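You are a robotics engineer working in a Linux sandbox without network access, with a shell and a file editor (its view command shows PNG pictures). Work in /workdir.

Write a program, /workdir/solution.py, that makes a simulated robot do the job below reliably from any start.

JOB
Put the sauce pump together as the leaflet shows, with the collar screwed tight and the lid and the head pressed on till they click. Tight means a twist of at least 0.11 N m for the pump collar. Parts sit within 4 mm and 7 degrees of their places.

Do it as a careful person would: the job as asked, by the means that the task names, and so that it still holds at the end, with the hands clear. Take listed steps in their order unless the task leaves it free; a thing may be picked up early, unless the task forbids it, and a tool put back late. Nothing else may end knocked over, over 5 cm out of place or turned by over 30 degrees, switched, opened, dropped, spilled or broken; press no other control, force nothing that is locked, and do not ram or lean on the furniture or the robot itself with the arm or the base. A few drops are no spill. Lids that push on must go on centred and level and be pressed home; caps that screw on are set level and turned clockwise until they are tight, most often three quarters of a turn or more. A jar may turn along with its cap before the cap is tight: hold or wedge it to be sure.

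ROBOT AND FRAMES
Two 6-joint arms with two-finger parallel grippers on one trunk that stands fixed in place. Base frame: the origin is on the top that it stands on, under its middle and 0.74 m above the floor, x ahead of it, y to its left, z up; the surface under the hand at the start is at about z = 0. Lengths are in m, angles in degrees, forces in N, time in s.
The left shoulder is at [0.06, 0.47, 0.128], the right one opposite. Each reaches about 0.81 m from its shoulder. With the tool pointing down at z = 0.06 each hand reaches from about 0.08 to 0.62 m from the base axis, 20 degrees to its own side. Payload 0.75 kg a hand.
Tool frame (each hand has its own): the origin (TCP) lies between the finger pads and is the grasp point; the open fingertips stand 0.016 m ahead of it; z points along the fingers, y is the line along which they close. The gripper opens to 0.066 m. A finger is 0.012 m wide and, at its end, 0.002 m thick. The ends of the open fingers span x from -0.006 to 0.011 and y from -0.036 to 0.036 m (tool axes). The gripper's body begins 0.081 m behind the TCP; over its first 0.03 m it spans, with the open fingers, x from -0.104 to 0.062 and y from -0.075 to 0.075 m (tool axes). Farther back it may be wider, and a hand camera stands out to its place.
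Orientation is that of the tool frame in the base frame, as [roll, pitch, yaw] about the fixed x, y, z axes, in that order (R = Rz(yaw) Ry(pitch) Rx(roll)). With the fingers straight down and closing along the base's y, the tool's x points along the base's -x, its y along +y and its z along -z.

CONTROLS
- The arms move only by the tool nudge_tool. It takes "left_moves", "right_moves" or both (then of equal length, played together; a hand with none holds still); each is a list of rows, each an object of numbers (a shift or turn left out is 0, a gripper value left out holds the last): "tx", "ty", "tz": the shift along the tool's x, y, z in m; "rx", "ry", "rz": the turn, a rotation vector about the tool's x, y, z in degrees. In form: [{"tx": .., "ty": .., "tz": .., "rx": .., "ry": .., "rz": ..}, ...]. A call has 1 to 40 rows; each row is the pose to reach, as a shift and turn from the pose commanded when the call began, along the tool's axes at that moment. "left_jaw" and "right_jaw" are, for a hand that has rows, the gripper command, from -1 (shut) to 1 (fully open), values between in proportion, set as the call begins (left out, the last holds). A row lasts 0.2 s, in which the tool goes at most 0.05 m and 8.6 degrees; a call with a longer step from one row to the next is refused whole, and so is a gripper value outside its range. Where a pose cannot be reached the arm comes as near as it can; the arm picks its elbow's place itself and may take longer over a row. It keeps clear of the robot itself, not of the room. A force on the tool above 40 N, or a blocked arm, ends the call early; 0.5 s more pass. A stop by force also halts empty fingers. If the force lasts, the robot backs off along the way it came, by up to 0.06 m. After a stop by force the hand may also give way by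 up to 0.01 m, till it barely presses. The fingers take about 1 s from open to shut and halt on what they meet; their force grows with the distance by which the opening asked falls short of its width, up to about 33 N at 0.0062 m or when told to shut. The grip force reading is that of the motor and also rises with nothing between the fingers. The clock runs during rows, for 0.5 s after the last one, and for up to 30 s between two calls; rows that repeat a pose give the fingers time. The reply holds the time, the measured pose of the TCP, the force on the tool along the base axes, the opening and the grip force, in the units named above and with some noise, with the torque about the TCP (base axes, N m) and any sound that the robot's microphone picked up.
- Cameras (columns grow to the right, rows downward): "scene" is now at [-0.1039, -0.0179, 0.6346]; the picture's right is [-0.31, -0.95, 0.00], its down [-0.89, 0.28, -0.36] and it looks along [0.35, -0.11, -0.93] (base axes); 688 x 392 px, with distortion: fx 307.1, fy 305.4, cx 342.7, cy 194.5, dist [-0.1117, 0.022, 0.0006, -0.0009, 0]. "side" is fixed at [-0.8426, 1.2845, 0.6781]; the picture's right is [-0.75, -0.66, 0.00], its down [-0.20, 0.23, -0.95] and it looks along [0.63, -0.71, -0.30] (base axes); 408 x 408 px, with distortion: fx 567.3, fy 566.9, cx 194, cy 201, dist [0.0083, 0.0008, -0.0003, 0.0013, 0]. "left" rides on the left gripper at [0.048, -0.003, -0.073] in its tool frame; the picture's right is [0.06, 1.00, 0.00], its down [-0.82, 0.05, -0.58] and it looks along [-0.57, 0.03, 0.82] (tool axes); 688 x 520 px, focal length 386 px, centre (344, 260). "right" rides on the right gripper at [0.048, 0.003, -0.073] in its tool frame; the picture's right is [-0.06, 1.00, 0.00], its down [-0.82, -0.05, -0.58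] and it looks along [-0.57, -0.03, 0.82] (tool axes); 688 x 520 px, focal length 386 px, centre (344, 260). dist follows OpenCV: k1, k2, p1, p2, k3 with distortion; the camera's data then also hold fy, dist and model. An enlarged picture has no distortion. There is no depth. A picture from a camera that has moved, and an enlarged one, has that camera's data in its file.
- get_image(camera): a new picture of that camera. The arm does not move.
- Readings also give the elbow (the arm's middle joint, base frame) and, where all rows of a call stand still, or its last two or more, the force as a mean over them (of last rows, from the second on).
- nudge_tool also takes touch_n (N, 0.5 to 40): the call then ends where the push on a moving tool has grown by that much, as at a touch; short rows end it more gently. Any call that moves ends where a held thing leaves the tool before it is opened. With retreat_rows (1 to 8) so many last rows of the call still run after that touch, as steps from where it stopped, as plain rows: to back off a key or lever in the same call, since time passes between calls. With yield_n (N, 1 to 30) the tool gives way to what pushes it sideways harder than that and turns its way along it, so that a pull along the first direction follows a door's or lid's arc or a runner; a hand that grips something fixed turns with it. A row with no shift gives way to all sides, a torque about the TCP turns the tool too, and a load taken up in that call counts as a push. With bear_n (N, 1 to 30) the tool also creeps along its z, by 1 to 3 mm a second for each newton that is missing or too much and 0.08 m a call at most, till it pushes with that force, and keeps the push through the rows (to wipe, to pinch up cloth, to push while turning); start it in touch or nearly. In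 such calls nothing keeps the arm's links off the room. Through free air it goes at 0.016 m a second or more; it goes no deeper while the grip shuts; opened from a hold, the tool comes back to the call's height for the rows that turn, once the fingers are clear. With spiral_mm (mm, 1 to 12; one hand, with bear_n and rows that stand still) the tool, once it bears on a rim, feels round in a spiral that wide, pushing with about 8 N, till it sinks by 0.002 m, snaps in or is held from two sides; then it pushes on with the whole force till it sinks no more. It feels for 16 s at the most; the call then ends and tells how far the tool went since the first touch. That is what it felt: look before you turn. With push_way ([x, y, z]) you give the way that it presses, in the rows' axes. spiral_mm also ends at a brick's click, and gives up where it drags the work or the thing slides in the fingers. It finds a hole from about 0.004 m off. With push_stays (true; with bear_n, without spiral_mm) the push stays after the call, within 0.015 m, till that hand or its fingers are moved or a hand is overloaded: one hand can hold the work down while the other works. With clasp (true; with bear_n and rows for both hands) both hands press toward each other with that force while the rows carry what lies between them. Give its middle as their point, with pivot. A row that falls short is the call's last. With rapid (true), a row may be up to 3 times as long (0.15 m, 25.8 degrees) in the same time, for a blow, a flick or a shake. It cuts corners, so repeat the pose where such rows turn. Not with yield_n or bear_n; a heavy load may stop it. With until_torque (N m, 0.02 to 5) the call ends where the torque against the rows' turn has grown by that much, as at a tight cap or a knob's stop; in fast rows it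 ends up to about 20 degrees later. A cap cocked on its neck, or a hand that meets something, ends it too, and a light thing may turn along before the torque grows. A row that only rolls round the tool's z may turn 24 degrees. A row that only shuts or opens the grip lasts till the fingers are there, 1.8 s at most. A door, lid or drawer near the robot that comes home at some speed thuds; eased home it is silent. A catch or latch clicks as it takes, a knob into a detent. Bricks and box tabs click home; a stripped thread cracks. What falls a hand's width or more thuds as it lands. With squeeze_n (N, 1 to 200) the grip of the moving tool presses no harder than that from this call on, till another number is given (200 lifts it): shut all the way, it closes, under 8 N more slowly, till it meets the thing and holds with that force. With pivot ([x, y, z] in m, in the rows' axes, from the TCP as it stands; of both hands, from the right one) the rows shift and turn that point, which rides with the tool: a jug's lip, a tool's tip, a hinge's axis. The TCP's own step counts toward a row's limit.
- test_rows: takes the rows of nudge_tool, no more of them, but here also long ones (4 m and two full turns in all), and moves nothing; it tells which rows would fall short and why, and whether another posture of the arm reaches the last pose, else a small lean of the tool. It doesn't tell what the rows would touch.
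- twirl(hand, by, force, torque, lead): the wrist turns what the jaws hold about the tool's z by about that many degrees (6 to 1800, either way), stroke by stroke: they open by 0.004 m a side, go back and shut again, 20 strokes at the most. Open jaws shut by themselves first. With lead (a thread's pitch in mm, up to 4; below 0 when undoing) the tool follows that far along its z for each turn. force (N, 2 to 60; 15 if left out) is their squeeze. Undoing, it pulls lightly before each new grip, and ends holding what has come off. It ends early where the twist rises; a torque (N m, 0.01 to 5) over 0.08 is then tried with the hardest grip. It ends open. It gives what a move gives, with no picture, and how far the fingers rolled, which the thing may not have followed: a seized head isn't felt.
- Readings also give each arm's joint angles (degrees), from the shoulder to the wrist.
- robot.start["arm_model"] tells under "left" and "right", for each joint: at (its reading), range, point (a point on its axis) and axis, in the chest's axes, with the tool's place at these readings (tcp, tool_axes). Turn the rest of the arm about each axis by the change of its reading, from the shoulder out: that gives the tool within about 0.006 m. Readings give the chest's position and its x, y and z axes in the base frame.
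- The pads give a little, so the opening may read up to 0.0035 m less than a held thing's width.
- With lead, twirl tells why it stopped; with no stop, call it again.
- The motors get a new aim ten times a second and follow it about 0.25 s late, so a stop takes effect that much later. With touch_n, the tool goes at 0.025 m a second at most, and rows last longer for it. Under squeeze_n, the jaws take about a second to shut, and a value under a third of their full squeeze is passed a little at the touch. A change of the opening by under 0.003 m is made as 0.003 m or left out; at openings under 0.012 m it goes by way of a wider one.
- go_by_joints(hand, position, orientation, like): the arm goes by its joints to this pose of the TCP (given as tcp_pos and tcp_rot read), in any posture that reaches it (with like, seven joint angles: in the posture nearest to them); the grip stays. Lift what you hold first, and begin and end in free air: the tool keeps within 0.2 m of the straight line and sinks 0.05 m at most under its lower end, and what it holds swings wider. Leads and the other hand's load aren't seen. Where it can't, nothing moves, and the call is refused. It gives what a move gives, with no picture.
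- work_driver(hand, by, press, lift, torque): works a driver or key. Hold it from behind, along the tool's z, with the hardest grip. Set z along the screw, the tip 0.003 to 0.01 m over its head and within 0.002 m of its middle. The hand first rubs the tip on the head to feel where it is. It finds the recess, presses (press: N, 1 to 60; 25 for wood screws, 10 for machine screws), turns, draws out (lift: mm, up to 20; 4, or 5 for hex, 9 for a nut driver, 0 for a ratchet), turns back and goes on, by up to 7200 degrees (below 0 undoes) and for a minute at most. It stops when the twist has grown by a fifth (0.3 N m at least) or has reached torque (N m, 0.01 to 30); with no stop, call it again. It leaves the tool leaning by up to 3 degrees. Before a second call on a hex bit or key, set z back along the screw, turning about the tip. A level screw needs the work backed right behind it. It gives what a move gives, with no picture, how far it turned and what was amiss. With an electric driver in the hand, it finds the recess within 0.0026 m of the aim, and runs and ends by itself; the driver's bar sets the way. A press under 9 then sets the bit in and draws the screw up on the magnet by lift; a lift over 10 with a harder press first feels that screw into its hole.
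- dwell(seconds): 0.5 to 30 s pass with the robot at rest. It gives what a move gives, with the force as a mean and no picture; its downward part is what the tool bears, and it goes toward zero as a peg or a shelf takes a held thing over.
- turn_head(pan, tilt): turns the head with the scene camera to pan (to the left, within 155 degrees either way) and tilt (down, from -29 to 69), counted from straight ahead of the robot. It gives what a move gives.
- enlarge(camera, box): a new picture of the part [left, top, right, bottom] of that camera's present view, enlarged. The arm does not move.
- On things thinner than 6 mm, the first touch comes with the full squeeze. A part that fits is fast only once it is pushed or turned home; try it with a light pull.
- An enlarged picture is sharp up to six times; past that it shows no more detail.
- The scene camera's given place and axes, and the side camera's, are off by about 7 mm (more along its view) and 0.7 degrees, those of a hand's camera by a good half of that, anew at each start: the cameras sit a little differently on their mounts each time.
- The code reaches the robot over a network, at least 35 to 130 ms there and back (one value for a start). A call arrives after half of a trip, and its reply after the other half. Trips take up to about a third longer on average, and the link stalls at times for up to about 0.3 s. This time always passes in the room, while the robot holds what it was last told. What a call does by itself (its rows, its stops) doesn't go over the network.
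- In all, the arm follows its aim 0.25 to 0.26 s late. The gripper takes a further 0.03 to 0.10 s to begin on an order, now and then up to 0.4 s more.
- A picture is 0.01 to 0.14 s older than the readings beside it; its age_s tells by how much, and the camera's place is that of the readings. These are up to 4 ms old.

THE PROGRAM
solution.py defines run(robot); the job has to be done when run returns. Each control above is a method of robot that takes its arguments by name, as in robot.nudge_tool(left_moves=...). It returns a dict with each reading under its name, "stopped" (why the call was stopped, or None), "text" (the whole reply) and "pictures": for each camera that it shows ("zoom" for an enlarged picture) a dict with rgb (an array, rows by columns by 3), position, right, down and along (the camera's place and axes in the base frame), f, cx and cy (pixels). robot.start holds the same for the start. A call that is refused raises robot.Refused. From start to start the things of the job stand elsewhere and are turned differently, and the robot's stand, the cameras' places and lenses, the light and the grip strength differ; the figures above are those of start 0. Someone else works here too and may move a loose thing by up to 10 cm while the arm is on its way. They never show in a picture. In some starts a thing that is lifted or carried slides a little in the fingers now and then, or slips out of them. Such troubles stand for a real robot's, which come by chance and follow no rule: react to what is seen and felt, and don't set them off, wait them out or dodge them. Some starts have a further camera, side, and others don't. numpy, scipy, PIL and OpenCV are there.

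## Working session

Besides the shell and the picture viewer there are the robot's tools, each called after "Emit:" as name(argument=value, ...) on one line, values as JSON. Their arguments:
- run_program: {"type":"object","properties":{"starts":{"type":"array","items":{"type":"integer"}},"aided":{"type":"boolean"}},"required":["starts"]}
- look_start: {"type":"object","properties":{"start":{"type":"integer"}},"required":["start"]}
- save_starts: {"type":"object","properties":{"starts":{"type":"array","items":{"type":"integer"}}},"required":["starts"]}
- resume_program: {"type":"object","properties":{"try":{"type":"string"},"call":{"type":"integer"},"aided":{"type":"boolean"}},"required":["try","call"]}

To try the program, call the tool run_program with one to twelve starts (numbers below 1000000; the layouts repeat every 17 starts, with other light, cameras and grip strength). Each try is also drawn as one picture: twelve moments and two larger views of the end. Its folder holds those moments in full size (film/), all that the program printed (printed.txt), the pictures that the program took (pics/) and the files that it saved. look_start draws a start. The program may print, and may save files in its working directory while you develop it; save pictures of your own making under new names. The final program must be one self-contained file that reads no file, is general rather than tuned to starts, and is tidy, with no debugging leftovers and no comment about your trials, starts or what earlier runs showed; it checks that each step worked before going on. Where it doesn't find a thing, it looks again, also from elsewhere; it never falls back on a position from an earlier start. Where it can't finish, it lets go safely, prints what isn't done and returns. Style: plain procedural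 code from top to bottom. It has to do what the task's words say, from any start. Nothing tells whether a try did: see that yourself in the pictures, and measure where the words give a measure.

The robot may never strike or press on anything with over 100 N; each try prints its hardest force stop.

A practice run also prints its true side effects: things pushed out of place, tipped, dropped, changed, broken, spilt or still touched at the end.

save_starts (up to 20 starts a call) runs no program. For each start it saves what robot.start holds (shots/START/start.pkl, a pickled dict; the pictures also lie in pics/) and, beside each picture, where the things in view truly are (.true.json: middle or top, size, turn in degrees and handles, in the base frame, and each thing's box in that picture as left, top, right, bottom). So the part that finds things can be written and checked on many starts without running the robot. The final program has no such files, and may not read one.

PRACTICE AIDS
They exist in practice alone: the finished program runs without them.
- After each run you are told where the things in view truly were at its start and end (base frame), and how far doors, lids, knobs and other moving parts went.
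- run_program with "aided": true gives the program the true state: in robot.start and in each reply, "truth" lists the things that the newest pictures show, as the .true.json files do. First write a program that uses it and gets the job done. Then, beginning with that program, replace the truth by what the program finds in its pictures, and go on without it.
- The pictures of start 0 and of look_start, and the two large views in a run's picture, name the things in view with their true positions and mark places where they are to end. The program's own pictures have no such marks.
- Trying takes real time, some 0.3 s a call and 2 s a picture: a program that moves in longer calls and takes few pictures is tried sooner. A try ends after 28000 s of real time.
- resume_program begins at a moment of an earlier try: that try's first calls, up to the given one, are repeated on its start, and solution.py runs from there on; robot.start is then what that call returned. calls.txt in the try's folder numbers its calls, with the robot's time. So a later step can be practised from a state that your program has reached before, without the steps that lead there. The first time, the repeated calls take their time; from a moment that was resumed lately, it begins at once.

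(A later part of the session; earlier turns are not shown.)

View /workdir/runs/002_start0/pics/003_zoom.png

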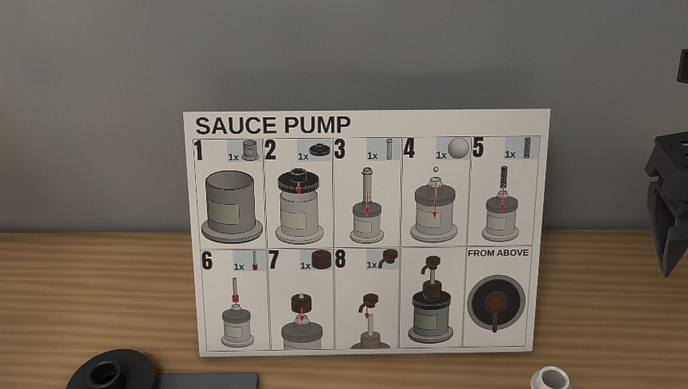

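View /workdir/runs/002_start0/pics/004_zoom.png

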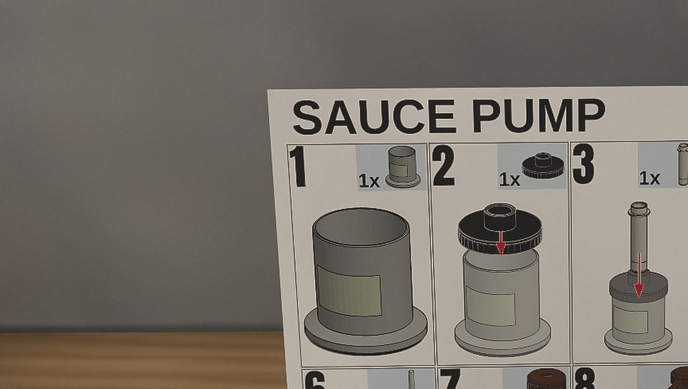

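View /workdir/runs/002_start0/pics/005_zoom.png

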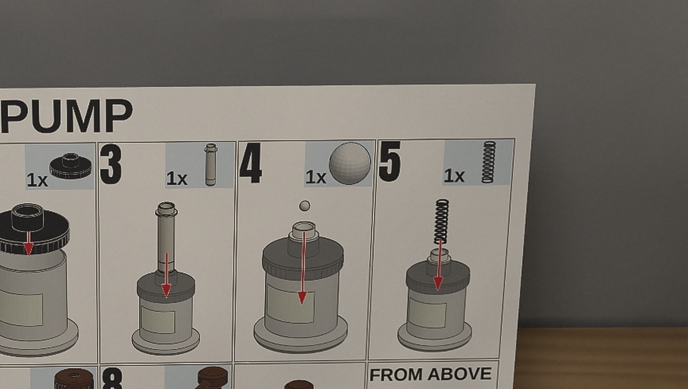

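```bash
cd /workdir; mkdir -p tmp; cat > tmp/mont.py <<'EOF'
import sys, cv2, numpy as np
def mont(files, cols, out, scale=1.0, labels=None):
    ims=[cv2.imread(f) if isinstance(f,str) else f for f in files]
    h=max(i.shape[0] for i in ims); w=max(i.shape[1] for i in ims)
    rows=(len(ims)+cols-1)//cols
    M=np.zeros((rows*h,cols*w,3),np.uint8)
    for k,i in enumerate(ims):
        r,c=divmod(k,cols)
        i=i.copy()
        if labels: cv2.putText(i,str(labels[k]),(5,20),0,0.6,(0,255,255),2)
        M[r*h:r*h+i.shape[0],c*w:c*w+i.shape[1]]=i
    if scale!=1: M=cv2.resize(M,None,fx=scale,fy=scale,interpolation=cv2.INTER_AREA if scale<1 else cv2.INTER_CUBIC)
    cv2.imwrite(out,M)
if __name__=='__main__':
    out=sys.argv[1]; cols=int(sys.argv[2]); sc=float(sys.argv[3]); fs=sys.argv[4:]
    mont(fs,cols,out,sc,[f.split('/')[-1][:-4] if 'shots' not in f else f.split('/')[1] for f in fs])
EOF
python3 tmp/mont.py tmp/a.png 3 1 shots/{0,1,2,3,4,5,6,7,8}/pics/000_scene.png
python3 tmp/mont.py tmp/b.png 3 1 shots/{9,10,11,12,13,14,15,16}/pics/000_scene.png
python3 tmp/mont.py tmp/c.png 2 1.3 runs/002_start0/pics/00{6,7}_zoom.png
python3 - <<'EOF'
import pickle
for s in range(17):
    d=pickle.load(open(f'/workdir/shots/{s}/start.pkl','rb'))
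    import json,glob
    T={}
    for f in glob.glob(f'/workdir/shots/{s}/pics/*.true.json'):
        for t in json.load(open(f))['things']: T[t['name']]=t
    print('---',s,d['left_tcp_pos'],d['right_tcp_pos'],d['head pan, tilt'],list(d['pictures']), d['arm_model']['left']['point'][0], d['arm_model']['right']['point'][0], d['chest position'])
    for n in sorted(T):
        t=T[n]; print('   ',n,t['centre'],t['size'],t['yaw'],t['tilt'],t['foot_top_z'])
EOF
```

```text
--- 0 [0.3967, 0.4699, 0.2994] [0.2856, -0.3062, 0.3063] [-17.8, 68.8] ['scene', 'right', 'left', 'side'] [0.06, 0.47, -0.048] [0.06, -0.47, -0.048] [0.0, 0.0001, 0.1282]
    label feeder [0.226, 0.64, 0.038] [0.12, 0.118, 0.075] -90.0 0 [0.0, 0.075]
    pot lid [0.354, 0.262, 0.025] [0.105, 0.105, 0.04] 166.0 6 [-0.001, 0.051]
    pump barrel [0.28, -0.217, 0.073] [0.039, 0.039, 0.13] -38.0 0 [0.008, 0.138]
    pump collar [0.214, 0.135, 0.026] [0.05, 0.05, 0.036] -112.0 0 [0.008, 0.044]
    pump head [0.081, 0.163, 0.016] [0.038, 0.087, 0.031] -26.0 180 [0.0, 0.031]
    pump plunger [0.19, -0.27, 0.058] [0.021, 0.021, 0.1] -90.0 0 [0.008, 0.108]
    pump spring [0.083, -0.262, 0.01] [0.021, 0.021, 0.075] -89.0 90 [-0.004, 0.023]
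    sauce pot [0.213, -0.044, 0.059] [0.124, 0.124, 0.118] -116.0 0 [0.0, 0.118]
    sauce pump cap board [0.255, 0.17, 0.009] [0.16, 0.25, 0.018] -90.0 0 [0.0, 0.018]
    sauce pump leaflet [0.503, -0.043, 0.133] [0.42, 0.193, 0.265] -89.0 0 [0.0, 0.265]
    sauce pump works board [0.24, -0.23, 0.017] [0.16, 0.22, 0.033] -90.0 0 [0.0, 0.033]
    valve ball [0.237, -0.319, 0.007] [0.013, 0.013, 0.013] 14.0 0 [0.0, 0.013]
--- 1 [0.2872, 0.0176, 0.2274] [0.3033, -0.2885, 0.3253] [11.8, 58.8] ['scene', 'right', 'left', 'side'] [0.06, 0.47, -0.048] [0.06, -0.47, -0.048] [0.0, 0.0001, 0.1281]
    pot lid [0.316, 0.193, 0.028] [0.105, 0.105, 0.04] 73.0 0 [0.008, 0.048]
    pump barrel [0.33, -0.182, 0.073] [0.039, 0.039, 0.13] 55.0 0 [0.008, 0.138]
    pump collar [0.133, 0.21, 0.026] [0.05, 0.05, 0.036] 162.0 0 [0.008, 0.044]
    pump head [0.147, 0.126, 0.024] [0.038, 0.087, 0.031] -111.0 0 [0.008, 0.039]
    pump plunger [0.196, -0.282, 0.058] [0.021, 0.021, 0.1] -81.0 0 [0.008, 0.108]
    pump spring [0.273, -0.284, 0.046] [0.021, 0.021, 0.075] -174.0 0 [0.008, 0.083]
    sauce pot [0.205, -0.033, 0.059] [0.124, 0.124, 0.118] 126.0 0 [0.0, 0.118]
    sauce pump cap board [0.255, 0.17, 0.009] [0.16, 0.25, 0.018] -90.0 0 [0.0, 0.018]
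    sauce pump leaflet [0.504, 0.02, 0.133] [0.42, 0.193, 0.265] -91.0 0 [0.0, 0.265]
    sauce pump works board [0.239, -0.235, 0.017] [0.16, 0.22, 0.033] -81.0 0 [0.0, 0.033]
    valve ball [0.238, -0.274, 0.015] [0.013, 0.013, 0.013] 43.0 0 [0.008, 0.021]
--- 2 [0.3945, 0.4704, 0.2024] [0.2918, -0.3002, 0.3415] [3.0, 67.9] ['scene', 'right', 'left', 'side'] [0.06, 0.47, -0.048] [0.06, -0.47, -0.048] [-0.0, -0.0001, 0.1282]
    label feeder [0.226, 0.64, 0.038] [0.12, 0.118, 0.075] -90.0 0 [0.0, 0.075]
    pot lid [0.298, 0.118, 0.028] [0.105, 0.105, 0.04] 106.0 0 [0.008, 0.048]
    pump barrel [0.209, -0.176, 0.073] [0.039, 0.039, 0.13] 159.0 0 [0.008, 0.138]
    pump collar [0.163, 0.265, 0.023] [0.05, 0.05, 0.036] 131.0 13 [-0.002, 0.048]
    pump head [0.087, 0.176, 0.013] [0.038, 0.087, 0.031] -131.0 90 [-0.015, 0.042]
    pump plunger [0.19, -0.27, 0.058] [0.021, 0.021, 0.1] -90.0 0 [0.008, 0.108]
    pump spring [0.213, -0.348, 0.01] [0.021, 0.021, 0.075] -178.0 90 [-0.004, 0.023]
    sauce pot [0.183, -0.05, 0.059] [0.124, 0.124, 0.118] -68.0 0 [0.0, 0.118]
    sauce pump cap board [0.255, 0.17, 0.009] [0.16, 0.25, 0.018] -90.0 0 [0.0, 0.018]
    sauce pump leaflet [0.502, -0.021, 0.133] [0.42, 0.193, 0.265] -91.0 0 [0.0, 0.265]
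    sauce pump works board [0.24, -0.23, 0.017] [0.16, 0.22, 0.033] -90.0 0 [0.0, 0.033]
    valve ball [0.342, -0.293, 0.015] [0.013, 0.013, 0.013] 113.0 0 [0.008, 0.021]
--- 3 [0.3475, 0.0603, 0.2259] [0.3237, -0.3463, 0.2527] [14.1, 60.8] ['scene', 'right', 'left', 'side'] [0.06, 0.47, -0.048] [0.06, -0.47, -0.048] [-0.0002, -0.0002, 0.1281]
    pot lid [0.321, 0.186, 0.028] [0.105, 0.105, 0.04] -84.0 0 [0.008, 0.048]
    pump barrel [0.323, -0.07, 0.016] [0.039, 0.039, 0.13] 179.0 88 [-0.011, 0.044]
    pump collar [0.22, 0.189, 0.026] [0.05, 0.05, 0.036] -95.0 0 [0.008, 0.044]
    pump head [0.146, 0.326, 0.016] [0.038, 0.087, 0.031] 78.0 180 [0.0, 0.031]
    pump plunger [0.19, -0.27, 0.058] [0.021, 0.021, 0.1] -90.0 0 [0.008, 0.108]
    pump spring [0.081, -0.273, 0.01] [0.021, 0.021, 0.075] -90.0 90 [-0.004, 0.023]
    sauce pot [0.202, -0.04, 0.059] [0.124, 0.124, 0.118] -59.0 0 [0.0, 0.118]
    sauce pump cap board [0.255, 0.17, 0.009] [0.16, 0.25, 0.018] -90.0 0 [0.0, 0.018]
    sauce pump leaflet [0.501, 0.032, 0.133] [0.42, 0.193, 0.265] -93.0 0 [0.0, 0.265]
    sauce pump works board [0.24, -0.23, 0.017] [0.16, 0.22, 0.033] -90.0 0 [0.0, 0.033]
    valve ball [0.258, -0.201, 0.015] [0.013, 0.013, 0.013] 40.0 0 [0.008, 0.021]
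--- 4 [0.396, 0.4687, 0.2628] [0.3382, -0.3956, 0.2694] [-11.7, 64.6] ['scene', 'right', 'left', 'side'] [0.06, 0.47, -0.048] [0.06, -0.47, -0.048] [0.0001, -0.0001, 0.1281]
    label feeder [0.226, 0.64, 0.038] [0.12, 0.118, 0.075] -90.0 0 [0.0, 0.075]
    pot lid [0.315, 0.17, 0.028] [0.105, 0.105, 0.04] -90.0 0 [0.008, 0.048]
    pump barrel [0.275, -0.115, 0.032] [0.039, 0.039, 0.13] 25.0 72 [-0.013, 0.078]
    pump collar [0.117, 0.205, 0.023] [0.05, 0.05, 0.036] 130.0 14 [-0.003, 0.049]
    pump head [0.186, 0.128, 0.024] [0.038, 0.087, 0.031] -90.0 0 [0.008, 0.039]
    pump plunger [0.203, -0.303, 0.058] [0.021, 0.021, 0.1] -85.0 0 [0.008, 0.108]
    pump spring [0.369, -0.119, 0.01] [0.021, 0.021, 0.075] 153.0 90 [-0.004, 0.023]
    sauce pot [0.262, -0.002, 0.059] [0.124, 0.124, 0.118] 104.0 0 [0.0, 0.118]
    sauce pump cap board [0.255, 0.17, 0.009] [0.16, 0.25, 0.018] -90.0 0 [0.0, 0.018]
    sauce pump leaflet [0.5, -0.107, 0.133] [0.42, 0.193, 0.265] -92.0 0 [0.0, 0.265]
    sauce pump works board [0.249, -0.258, 0.017] [0.16, 0.22, 0.033] -85.0 0 [0.0, 0.033]
    valve ball [0.172, -0.32, 0.015] [0.013, 0.013, 0.013] 6.0 0 [0.008, 0.021]
--- 5 [0.2874, 0.023, 0.2271] [0.3125, -0.2791, 0.3061] [-7.4, 57.7] ['scene', 'right', 'left', 'side'] [0.06, 0.47, -0.048] [0.06, -0.47, -0.048] [0.0001, -0.0001, 0.1278]
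    pot lid [0.378, 0.196, 0.028] [0.105, 0.105, 0.04] -175.0 0 [0.008, 0.048]
    pump barrel [0.374, -0.257, 0.073] [0.039, 0.039, 0.13] -113.0 0 [0.008, 0.138]
    pump collar [0.206, 0.21, 0.026] [0.05, 0.05, 0.036] -117.0 0 [0.008, 0.044]
    pump head [0.235, 0.128, 0.024] [0.038, 0.087, 0.031] -90.0 0 [0.008, 0.039]
    pump plunger [0.24, -0.27, 0.058] [0.021, 0.021, 0.1] -90.0 0 [0.008, 0.108]
    pump spring [0.2, -0.177, 0.046] [0.021, 0.021, 0.075] 49.0 0 [0.008, 0.083]
    sauce pot [0.236, -0.03, 0.059] [0.124, 0.124, 0.118] 33.0 0 [0.0, 0.118]
    sauce pump cap board [0.305, 0.17, 0.009] [0.16, 0.25, 0.018] -90.0 0 [0.0, 0.018]
    sauce pump leaflet [0.547, -0.163, 0.133] [0.42, 0.193, 0.265] -83.0 0 [0.0, 0.265]
    sauce pump works board [0.29, -0.23, 0.017] [0.16, 0.22, 0.033] -90.0 0 [0.0, 0.033]
    valve ball [0.23, -0.23, 0.015] [0.013, 0.013, 0.013] -23.0 0 [0.008, 0.021]
--- 6 [0.2872, 0.0119, 0.2271] [0.3494, -0.3639, 0.2956] [-10.0, 58.2] ['scene', 'right', 'left', 'side'] [0.06, 0.47, -0.048] [0.06, -0.47, -0.048] [-0.0, -0.0002, 0.128]
    pot lid [0.293, 0.164, 0.028] [0.105, 0.105, 0.04] -34.0 0 [0.008, 0.048]
    pump barrel [0.352, -0.196, 0.073] [0.039, 0.039, 0.13] -164.0 0 [0.008, 0.138]
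    pump collar [0.161, 0.258, 0.024] [0.05, 0.05, 0.036] 22.0 17 [-0.002, 0.051]
    pump head [0.125, 0.143, 0.024] [0.038, 0.087, 0.031] -108.0 0 [0.008, 0.039]
    pump plunger [0.204, -0.297, 0.058] [0.021, 0.021, 0.1] -97.0 0 [0.008, 0.108]
    pump spring [0.24, -0.316, 0.046] [0.021, 0.021, 0.075] -35.0 0 [0.008, 0.083]
    sauce pot [0.219, -0.021, 0.059] [0.124, 0.124, 0.118] -135.0 0 [0.0, 0.118]
    sauce pump cap board [0.255, 0.17, 0.009] [0.16, 0.25, 0.018] -90.0 0 [0.0, 0.018]
    sauce pump leaflet [0.502, -0.03, 0.133] [0.42, 0.193, 0.265] -90.0 0 [0.0, 0.265]
    sauce pump works board [0.259, -0.263, 0.017] [0.16, 0.22, 0.033] -97.0 0 [0.0, 0.033]
    valve ball [0.157, -0.317, 0.015] [0.013, 0.013, 0.013] -111.0 0 [0.008, 0.021]
--- 7 [0.395, 0.4701, 0.2463] [0.3441, -0.4757, 0.2526] [0.9, 68.8] ['scene', 'right', 'left', 'side'] [0.06, 0.47, -0.048] [0.06, -0.47, -0.048] [-0.0001, -0.0001, 0.128]
    label feeder [0.126, 0.64, 0.038] [0.12, 0.118, 0.075] -90.0 0 [0.0, 0.075]
    pot lid [0.197, 0.249, 0.028] [0.105, 0.105, 0.04] 92.0 0 [0.008, 0.048]
    pump barrel [0.246, -0.385, 0.016] [0.039, 0.039, 0.13] 2.0 88 [-0.011, 0.044]
    pump collar [0.037, 0.249, 0.023] [0.05, 0.05, 0.036] -170.0 13 [-0.002, 0.048]
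    pump head [0.083, 0.12, 0.024] [0.038, 0.087, 0.031] -164.0 0 [0.008, 0.039]
    pump plunger [0.09, -0.27, 0.058] [0.021, 0.021, 0.1] -90.0 0 [0.008, 0.108]
    pump spring [-0.014, -0.137, 0.01] [0.021, 0.021, 0.075] -107.0 90 [-0.004, 0.023]
    sauce pot [0.157, -0.035, 0.059] [0.124, 0.124, 0.118] -39.0 0 [0.0, 0.118]
    sauce pump works board [0.14, -0.23, 0.017] [0.16, 0.22, 0.033] -90.0 0 [0.0, 0.033]
    valve ball [0.157, -0.22, 0.015] [0.013, 0.013, 0.013] -104.0 0 [0.008, 0.021]
--- 8 [0.3496, 0.0442, 0.2269] [0.3028, -0.2882, 0.31] [10.8, 56.1] ['scene', 'right', 'left', 'side'] [0.06, 0.47, -0.048] [0.06, -0.47, -0.048] [-0.0001, -0.0, 0.1279]
    pot lid [0.285, 0.228, 0.028] [0.105, 0.105, 0.04] 10.0 0 [0.008, 0.048]
    pump barrel [0.318, -0.283, 0.073] [0.039, 0.039, 0.13] -44.0 0 [0.008, 0.138]
    pump collar [0.153, 0.258, 0.023] [0.05, 0.05, 0.036] -44.0 13 [-0.003, 0.049]
    pump head [0.128, 0.162, 0.024] [0.038, 0.087, 0.031] -69.0 0 [0.008, 0.039]
    pump plunger [0.173, -0.26, 0.058] [0.021, 0.021, 0.1] -94.0 0 [0.008, 0.108]
    pump spring [0.295, -0.104, 0.01] [0.021, 0.021, 0.075] -174.0 90 [-0.004, 0.023]
    sauce pot [0.166, -0.043, 0.059] [0.124, 0.124, 0.118] -171.0 0 [0.0, 0.118]
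    sauce pump cap board [0.251, 0.156, 0.009] [0.16, 0.25, 0.018] -95.0 0 [0.0, 0.018]
    sauce pump leaflet [0.503, -0.015, 0.133] [0.42, 0.193, 0.265] -89.0 0 [0.0, 0.265]
    sauce pump works board [0.226, -0.223, 0.017] [0.16, 0.22, 0.033] -94.0 0 [0.0, 0.033]
    valve ball [0.233, -0.163, 0.015] [0.013, 0.013, 0.013] 172.0 0 [0.008, 0.021]
--- 9 [0.3943, 0.4712, 0.2018] [0.2857, -0.3064, 0.3326] [-23.8, 55.9] ['scene', 'right', 'left', 'side'] [0.06, 0.47, -0.048] [0.06, -0.47, -0.048] [-0.0001, -0.0002, 0.1282]
    label feeder [0.226, 0.64, 0.038] [0.12, 0.118, 0.075] -90.0 0 [0.0, 0.075]
    pot lid [0.315, 0.17, 0.028] [0.105, 0.105, 0.04] -90.0 0 [0.008, 0.048]
    pump barrel [0.371, -0.384, 0.016] [0.039, 0.039, 0.13] 20.0 88 [-0.011, 0.044]
    pump collar [0.137, 0.207, 0.026] [0.05, 0.05, 0.036] -62.0 0 [0.008, 0.044]
    pump head [0.126, 0.116, 0.024] [0.038, 0.087, 0.031] -79.0 0 [0.008, 0.039]
    pump plunger [0.19, -0.27, 0.058] [0.021, 0.021, 0.1] -90.0 0 [0.008, 0.108]
    pump spring [0.152, -0.174, 0.046] [0.021, 0.021, 0.075] -57.0 0 [0.008, 0.083]
    sauce pot [0.184, -0.05, 0.059] [0.124, 0.124, 0.118] 75.0 0 [0.0, 0.118]
    sauce pump cap board [0.255, 0.17, 0.009] [0.16, 0.25, 0.018] -90.0 0 [0.0, 0.018]
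    sauce pump leaflet [0.497, -0.049, 0.133] [0.42, 0.193, 0.265] -90.0 0 [0.0, 0.265]
    sauce pump works board [0.24, -0.23, 0.017] [0.16, 0.22, 0.033] -90.0 0 [0.0, 0.033]
    valve ball [0.09, -0.221, 0.007] [0.013, 0.013, 0.013] 25.0 0 [0.0, 0.013]
--- 10 [0.3957, 0.471, 0.2729] [0.3692, -0.4639, 0.2798] [-20.5, 51.0] ['scene', 'right', 'left', 'side'] [0.06, 0.47, -0.048] [0.06, -0.47, -0.048] [0.0001, 0.0001, 0.1279]
    label feeder [0.226, 0.64, 0.038] [0.12, 0.118, 0.075] -90.0 0 [0.0, 0.075]
    pot lid [0.311, 0.203, 0.028] [0.105, 0.105, 0.04] 12.0 0 [0.008, 0.048]
    pump barrel [0.313, -0.304, 0.073] [0.039, 0.039, 0.13] 114.0 0 [0.008, 0.138]
    pump collar [0.354, 0.079, 0.024] [0.05, 0.05, 0.036] -19.0 15 [-0.002, 0.049]
    pump head [0.265, 0.038, 0.016] [0.038, 0.087, 0.031] -59.0 180 [0.0, 0.031]
    pump plunger [0.179, -0.286, 0.058] [0.021, 0.021, 0.1] -92.0 0 [0.008, 0.108]
    pump spring [0.153, -0.232, 0.046] [0.021, 0.021, 0.075] 146.0 0 [0.008, 0.083]
    sauce pot [0.227, -0.056, 0.059] [0.124, 0.124, 0.118] -15.0 0 [0.0, 0.118]
    sauce pump cap board [0.255, 0.17, 0.009] [0.16, 0.25, 0.018] -90.0 0 [0.0, 0.018]
    sauce pump works board [0.23, -0.248, 0.017] [0.16, 0.22, 0.033] -92.0 0 [0.0, 0.033]
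--- 11 [0.3504, 0.041, 0.2274] [0.3761, -0.3478, 0.2301] [8.7, 62.7] ['scene', 'right', 'left', 'side'] [0.06, 0.47, -0.048] [0.06, -0.47, -0.048] [-0.0, 0.0001, 0.128]
    pot lid [0.303, 0.246, 0.028] [0.105, 0.105, 0.04] 110.0 0 [0.008, 0.048]
    pump barrel [0.325, -0.204, 0.073] [0.039, 0.039, 0.13] 106.0 0 [0.008, 0.138]
    pump collar [0.173, 0.246, 0.026] [0.05, 0.05, 0.036] 86.0 0 [0.008, 0.044]
    pump head [0.06, 0.155, 0.016] [0.038, 0.087, 0.031] -8.0 180 [0.0, 0.031]
    pump plunger [0.194, -0.273, 0.058] [0.021, 0.021, 0.1] -79.0 0 [0.008, 0.108]
    pump spring [0.182, -0.114, 0.01] [0.021, 0.021, 0.075] 26.0 90 [0.0, 0.021]
    sauce pot [0.259, -0.029, 0.059] [0.124, 0.124, 0.118] 170.0 0 [0.0, 0.118]
    sauce pump cap board [0.255, 0.17, 0.009] [0.16, 0.25, 0.018] -90.0 0 [0.0, 0.018]
    sauce pump leaflet [0.503, 0.005, 0.133] [0.42, 0.193, 0.265] -89.0 0 [0.0, 0.265]
    sauce pump works board [0.236, -0.224, 0.017] [0.16, 0.22, 0.033] -79.0 0 [0.0, 0.033]
    valve ball [0.123, -0.2, 0.015] [0.013, 0.013, 0.013] 38.0 0 [0.008, 0.021]
--- 12 [0.3472, 0.0631, 0.2271] [0.2697, -0.2293, 0.3238] [-6.2, 53.2] ['scene', 'right', 'left', 'side'] [0.06, 0.47, -0.048] [0.06, -0.47, -0.048] [-0.0001, -0.0, 0.1281]
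    pot lid [0.323, 0.141, 0.028] [0.105, 0.105, 0.04] 8.0 0 [0.008, 0.048]
    pump barrel [0.329, -0.16, 0.073] [0.039, 0.039, 0.13] -22.0 0 [0.008, 0.138]
    pump collar [0.27, 0.264, 0.023] [0.05, 0.05, 0.036] -128.0 14 [-0.002, 0.049]
    pump head [0.186, 0.128, 0.024] [0.038, 0.087, 0.031] -90.0 0 [0.008, 0.039]
    pump plunger [0.185, -0.271, 0.058] [0.021, 0.021, 0.1] -93.0 0 [0.008, 0.108]
    pump spring [0.276, -0.175, 0.046] [0.021, 0.021, 0.075] 58.0 0 [0.008, 0.083]
    sauce pot [0.181, -0.034, 0.059] [0.124, 0.124, 0.118] -16.0 0 [0.0, 0.118]
    sauce pump cap board [0.255, 0.17, 0.009] [0.16, 0.25, 0.018] -90.0 0 [0.0, 0.018]
    sauce pump leaflet [0.495, -0.03, 0.133] [0.42, 0.193, 0.265] -90.0 0 [0.0, 0.265]
    sauce pump works board [0.237, -0.233, 0.017] [0.16, 0.22, 0.033] -93.0 0 [0.0, 0.033]
    valve ball [0.168, -0.207, 0.015] [0.013, 0.013, 0.013] -169.0 0 [0.008, 0.021]
--- 13 [0.3952, 0.4702, 0.2482] [0.3264, -0.3407, 0.2564] [-5.4, 68.8] ['scene', 'right', 'left', 'side'] [0.06, 0.47, -0.048] [0.06, -0.47, -0.048] [0.0002, 0.0, 0.1279]
    label feeder [0.176, 0.64, 0.038] [0.12, 0.118, 0.075] -90.0 0 [0.0, 0.075]
    pot lid [0.272, 0.213, 0.028] [0.105, 0.105, 0.04] 84.0 0 [0.008, 0.048]
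    pump barrel [0.219, -0.164, 0.073] [0.039, 0.039, 0.13] 90.0 0 [0.008, 0.138]
    pump collar [0.096, 0.228, 0.026] [0.05, 0.05, 0.036] 115.0 0 [0.008, 0.044]
    pump head [0.133, 0.115, 0.024] [0.038, 0.087, 0.031] -18.0 0 [0.008, 0.039]
    pump plunger [0.138, -0.284, 0.058] [0.021, 0.021, 0.1] -88.0 0 [0.008, 0.108]
    pump spring [0.143, -0.141, 0.038] [0.021, 0.021, 0.075] 170.0 0 [0.0, 0.075]
    sauce pot [0.145, -0.013, 0.059] [0.124, 0.124, 0.118] -94.0 0 [0.0, 0.118]
    sauce pump cap board [0.205, 0.17, 0.009] [0.16, 0.25, 0.018] -90.0 0 [0.0, 0.018]
    sauce pump leaflet [0.453, -0.007, 0.133] [0.42, 0.193, 0.265] -90.0 0 [0.0, 0.265]
    sauce pump works board [0.187, -0.242, 0.017] [0.16, 0.22, 0.033] -88.0 0 [0.0, 0.033]
    valve ball [0.267, -0.311, 0.015] [0.013, 0.013, 0.013] -23.0 0 [0.008, 0.021]
--- 14 [0.3965, 0.4712, 0.29] [0.3689, -0.3771, 0.2962] [8.6, 67.1] ['scene', 'right', 'left', 'side'] [0.06, 0.47, -0.048] [0.06, -0.47, -0.048] [0.0001, -0.0, 0.1279]
    label feeder [0.226, 0.64, 0.038] [0.12, 0.118, 0.075] -90.0 0 [0.0, 0.075]
    pot lid [0.305, 0.195, 0.028] [0.105, 0.105, 0.04] 16.0 0 [0.008, 0.048]
    pump barrel [0.137, -0.206, 0.073] [0.039, 0.039, 0.13] 117.0 0 [0.008, 0.138]
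    pump collar [0.189, 0.211, 0.026] [0.05, 0.05, 0.036] -87.0 0 [0.008, 0.044]
    pump head [0.098, 0.221, 0.018] [0.038, 0.087, 0.031] -98.0 14 [-0.008, 0.044]
    pump plunger [0.19, -0.27, 0.058] [0.021, 0.021, 0.1] -90.0 0 [0.008, 0.108]
    pump spring [0.373, -0.353, 0.01] [0.021, 0.021, 0.075] -175.0 90 [-0.004, 0.023]
    sauce pot [0.181, -0.052, 0.059] [0.124, 0.124, 0.118] -4.0 0 [0.0, 0.118]
    sauce pump cap board [0.251, 0.172, 0.009] [0.16, 0.25, 0.018] -87.0 0 [0.0, 0.018]
    sauce pump leaflet [0.495, -0.03, 0.133] [0.42, 0.193, 0.265] -90.0 0 [0.0, 0.265]
    sauce pump works board [0.24, -0.23, 0.017] [0.16, 0.22, 0.033] -90.0 0 [0.0, 0.033]
    valve ball [0.005, -0.272, 0.007] [0.013, 0.013, 0.013] -119.0 14 [-0.002, 0.015]
--- 15 [0.395, 0.4716, 0.2223] [0.4152, -0.3904, 0.2296] [6.1, 68.8] ['scene', 'right', 'left', 'side'] [0.06, 0.47, -0.048] [0.06, -0.47, -0.048] [-0.0001, 0.0, 0.128]
    label feeder [0.226, 0.64, 0.038] [0.12, 0.118, 0.075] -90.0 0 [0.0, 0.075]
    pot lid [0.315, 0.17, 0.028] [0.105, 0.105, 0.04] -90.0 0 [0.008, 0.048]
    pump barrel [0.292, -0.168, 0.073] [0.039, 0.039, 0.13] -86.0 0 [0.008, 0.138]
    pump collar [0.122, 0.248, 0.022] [0.05, 0.05, 0.036] 133.0 11 [-0.001, 0.046]
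    pump head [0.07, 0.135, 0.016] [0.038, 0.087, 0.031] -146.0 180 [0.0, 0.031]
    pump plunger [0.177, -0.273, 0.058] [0.021, 0.021, 0.1] -95.0 0 [0.008, 0.108]
    pump spring [0.231, -0.259, 0.046] [0.021, 0.021, 0.075] -149.0 0 [0.008, 0.083]
    sauce pot [0.196, -0.034, 0.059] [0.124, 0.124, 0.118] 153.0 0 [0.0, 0.118]
    sauce pump cap board [0.255, 0.17, 0.009] [0.16, 0.25, 0.018] -90.0 0 [0.0, 0.018]
    sauce pump leaflet [0.5, -0.081, 0.133] [0.42, 0.193, 0.265] -92.0 0 [0.0, 0.265]
    sauce pump works board [0.231, -0.238, 0.017] [0.16, 0.22, 0.033] -95.0 0 [0.0, 0.033]
    valve ball [0.205, -0.198, 0.015] [0.013, 0.013, 0.013] -95.0 0 [0.008, 0.021]
--- 16 [0.3485, 0.0535, 0.2273] [0.2737, -0.2246, 0.3072] [-4.5, 61.0] ['scene', 'right', 'left', 'side'] [0.06, 0.47, -0.048] [0.06, -0.47, -0.048] [-0.0, 0.0, 0.1278]
    pot lid [0.357, 0.224, 0.028] [0.105, 0.105, 0.04] 89.0 0 [0.008, 0.048]
    pump barrel [0.361, -0.169, 0.073] [0.039, 0.039, 0.13] -59.0 0 [0.008, 0.138]
    pump collar [0.217, 0.248, 0.023] [0.05, 0.05, 0.036] 151.0 13 [-0.002, 0.047]
    pump head [0.332, 0.105, 0.017] [0.038, 0.087, 0.031] -162.0 2 [0.0, 0.034]
    pump plunger [0.29, -0.27, 0.058] [0.021, 0.021, 0.1] -90.0 0 [0.008, 0.108]
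    pump spring [0.417, -0.349, 0.01] [0.021, 0.021, 0.075] 1.0 90 [-0.004, 0.023]
    sauce pot [0.274, -0.058, 0.059] [0.124, 0.124, 0.118] -88.0 0 [0.0, 0.118]
    sauce pump cap board [0.351, 0.176, 0.009] [0.16, 0.25, 0.018] -93.0 0 [0.0, 0.018]
    sauce pump leaflet [0.597, 0.075, 0.133] [0.42, 0.193, 0.265] -92.0 0 [0.0, 0.265]
    sauce pump works board [0.34, -0.23, 0.017] [0.16, 0.22, 0.033] -90.0 0 [0.0, 0.033]
    valve ball [0.337, -0.223, 0.015] [0.013, 0.013, 0.013] -73.0 0 [0.008, 0.021]
```

View /workdir/tmp/a.png

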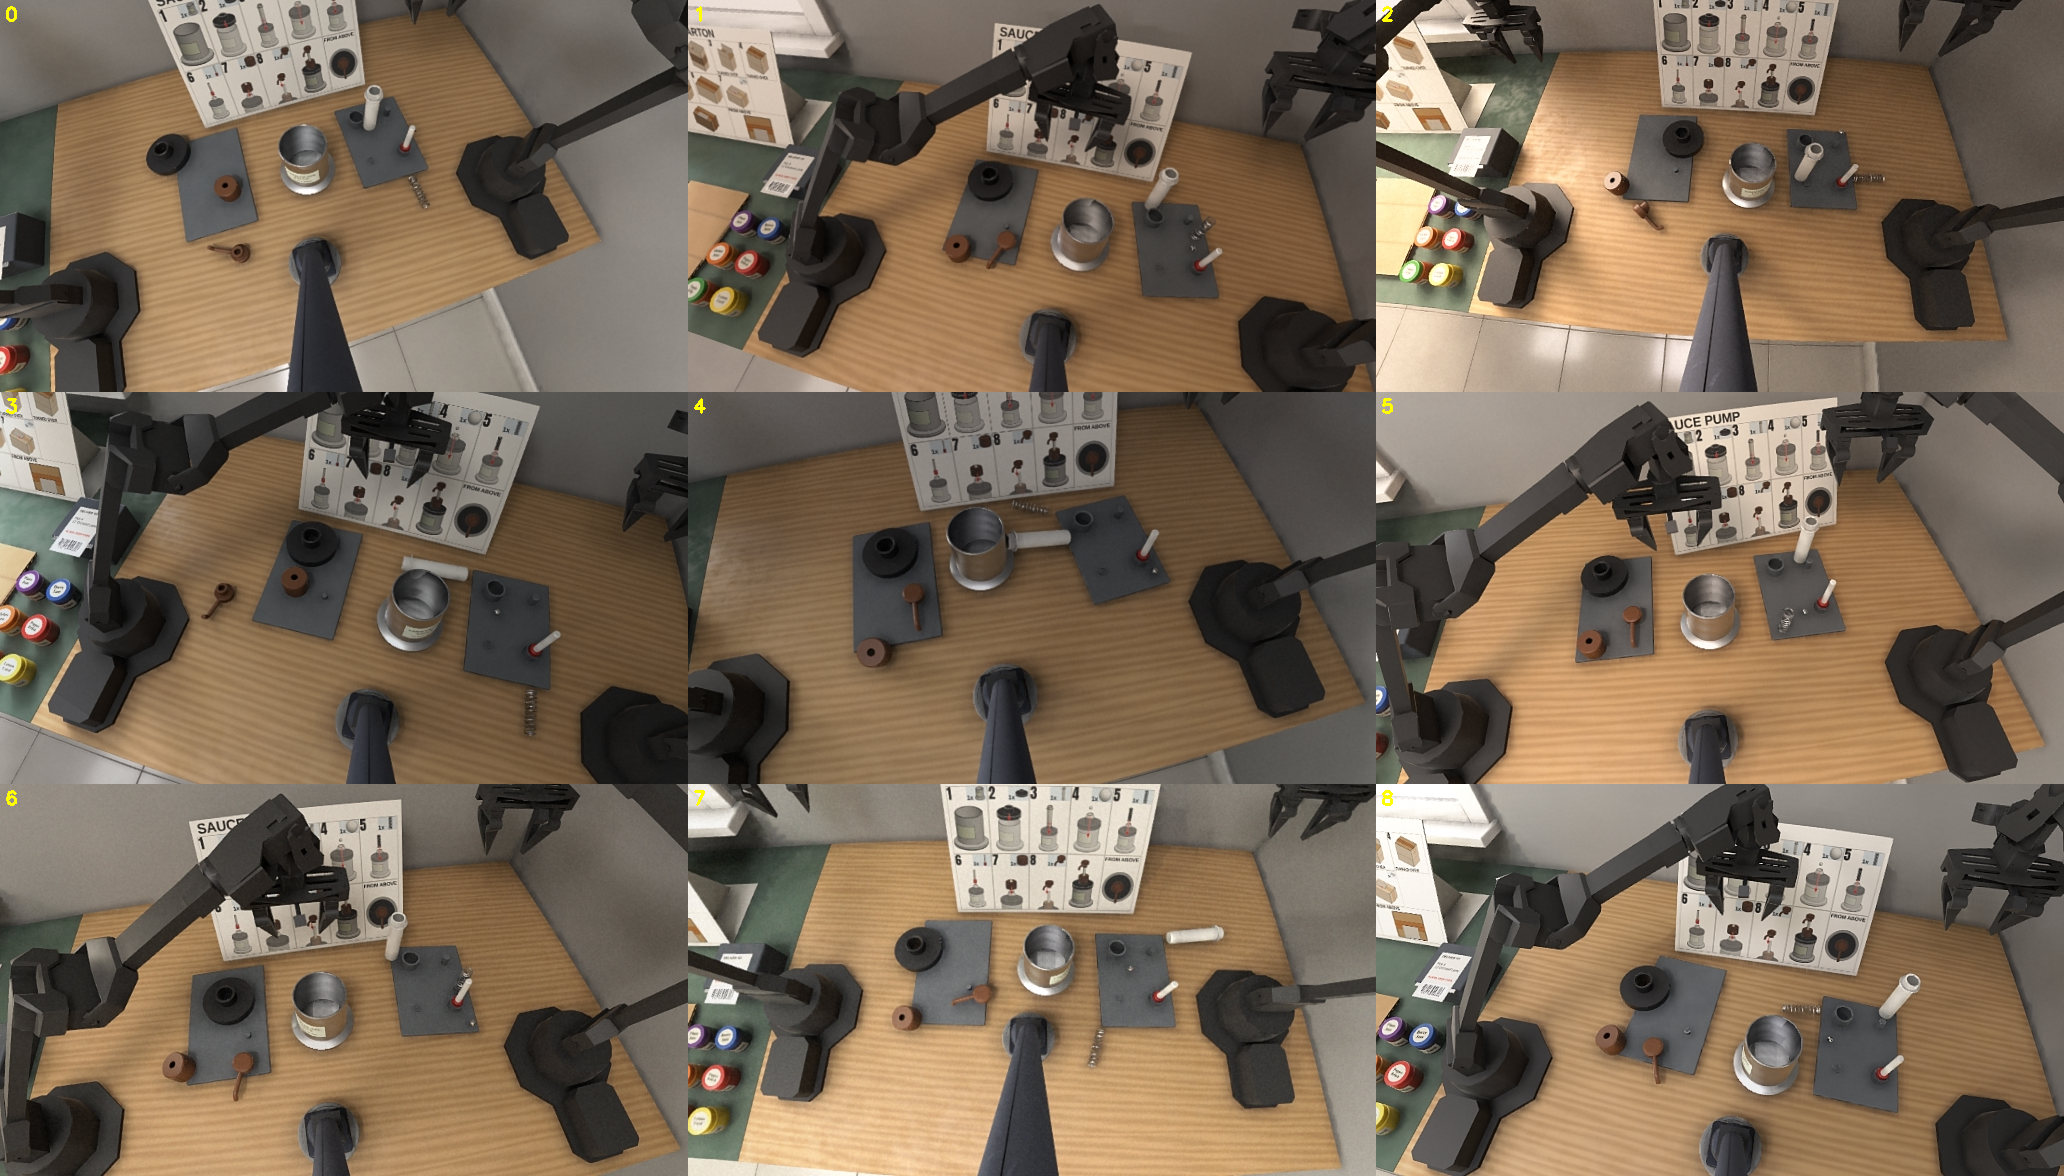

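View /workdir/tmp/b.png

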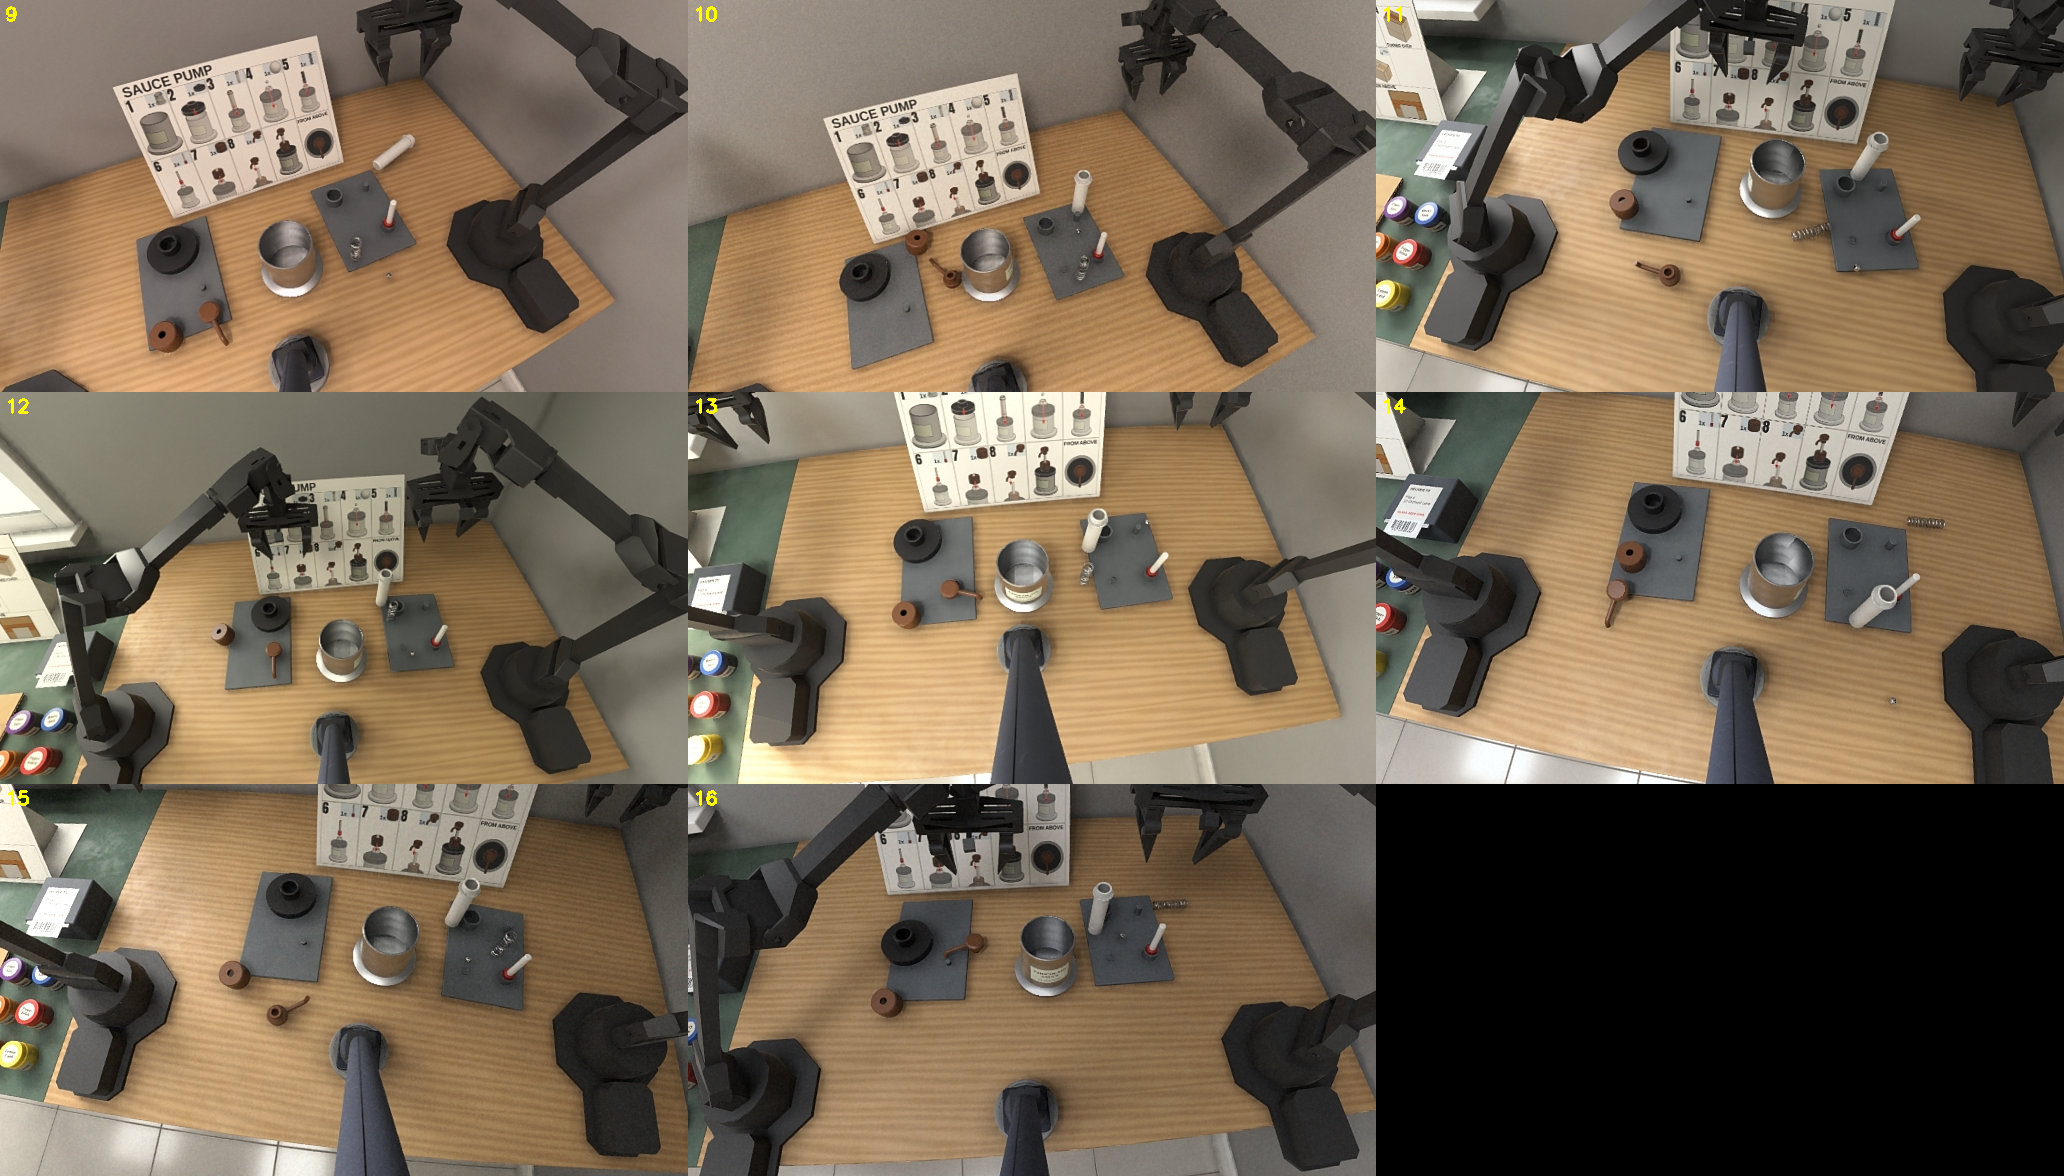

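View /workdir/tmp/c.png

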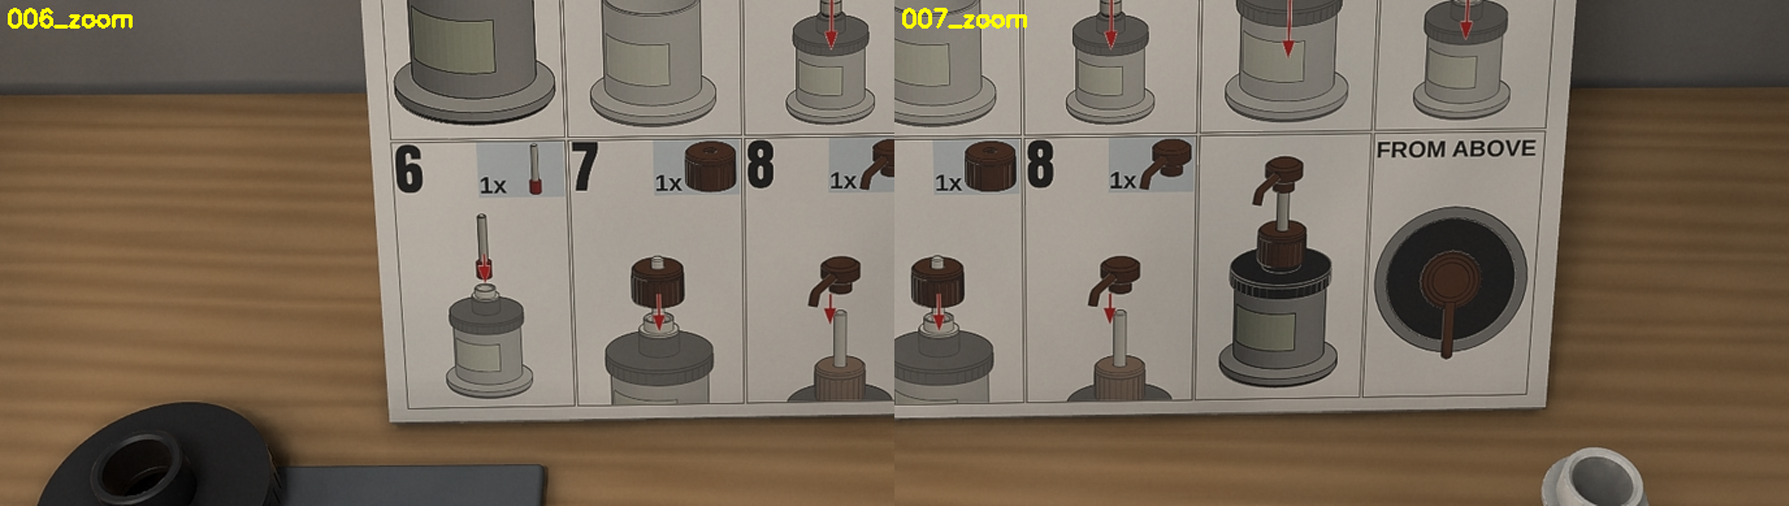

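```bash
cd /workdir
cat > solution.py <<'EOF'
import numpy as np, cv2, pickle
def proj(p, X):
    d=np.array(X)-p['position']
    c=np.array([d@p['right'],d@p['down'],d@p['along']])
    x,y=c[:2]/c[2]
    if 'dist' in p:
        k1,k2,p1,p2,k3=p['dist']; r2=x*x+y*y; s=1+k1*r2+k2*r2*r2
        x,y=x*s+2*p1*x*y+p2*(r2+2*x*x), y*s+p1*(r2+2*y*y)+2*p2*x*y
    return np.array([p['f']*x+p['cx'],p.get('fy',p['f'])*y+p['cy']])
def run(robot):
    r = robot.turn_head(pan=0, tilt=62)
    r = robot.get_image(camera='scene')
    p=r['pictures']['scene']
    for t in r['truth']:
        if 'board' in t['name'] or 'leaflet' in t['name'] or 'feeder' in t['name']: continue
        u,v=proj(p,t['centre'])
        z=robot.enlarge(camera='scene', box=[int(u-40),int(v-32),int(u+40),int(v+32)])
        q=z['pictures']['zoom']
        print(t['name'],z['text'],q['rgb'].shape,q['f'],q['cx'],q['cy'],u,v)
EOF
```

```text
(no output)
```

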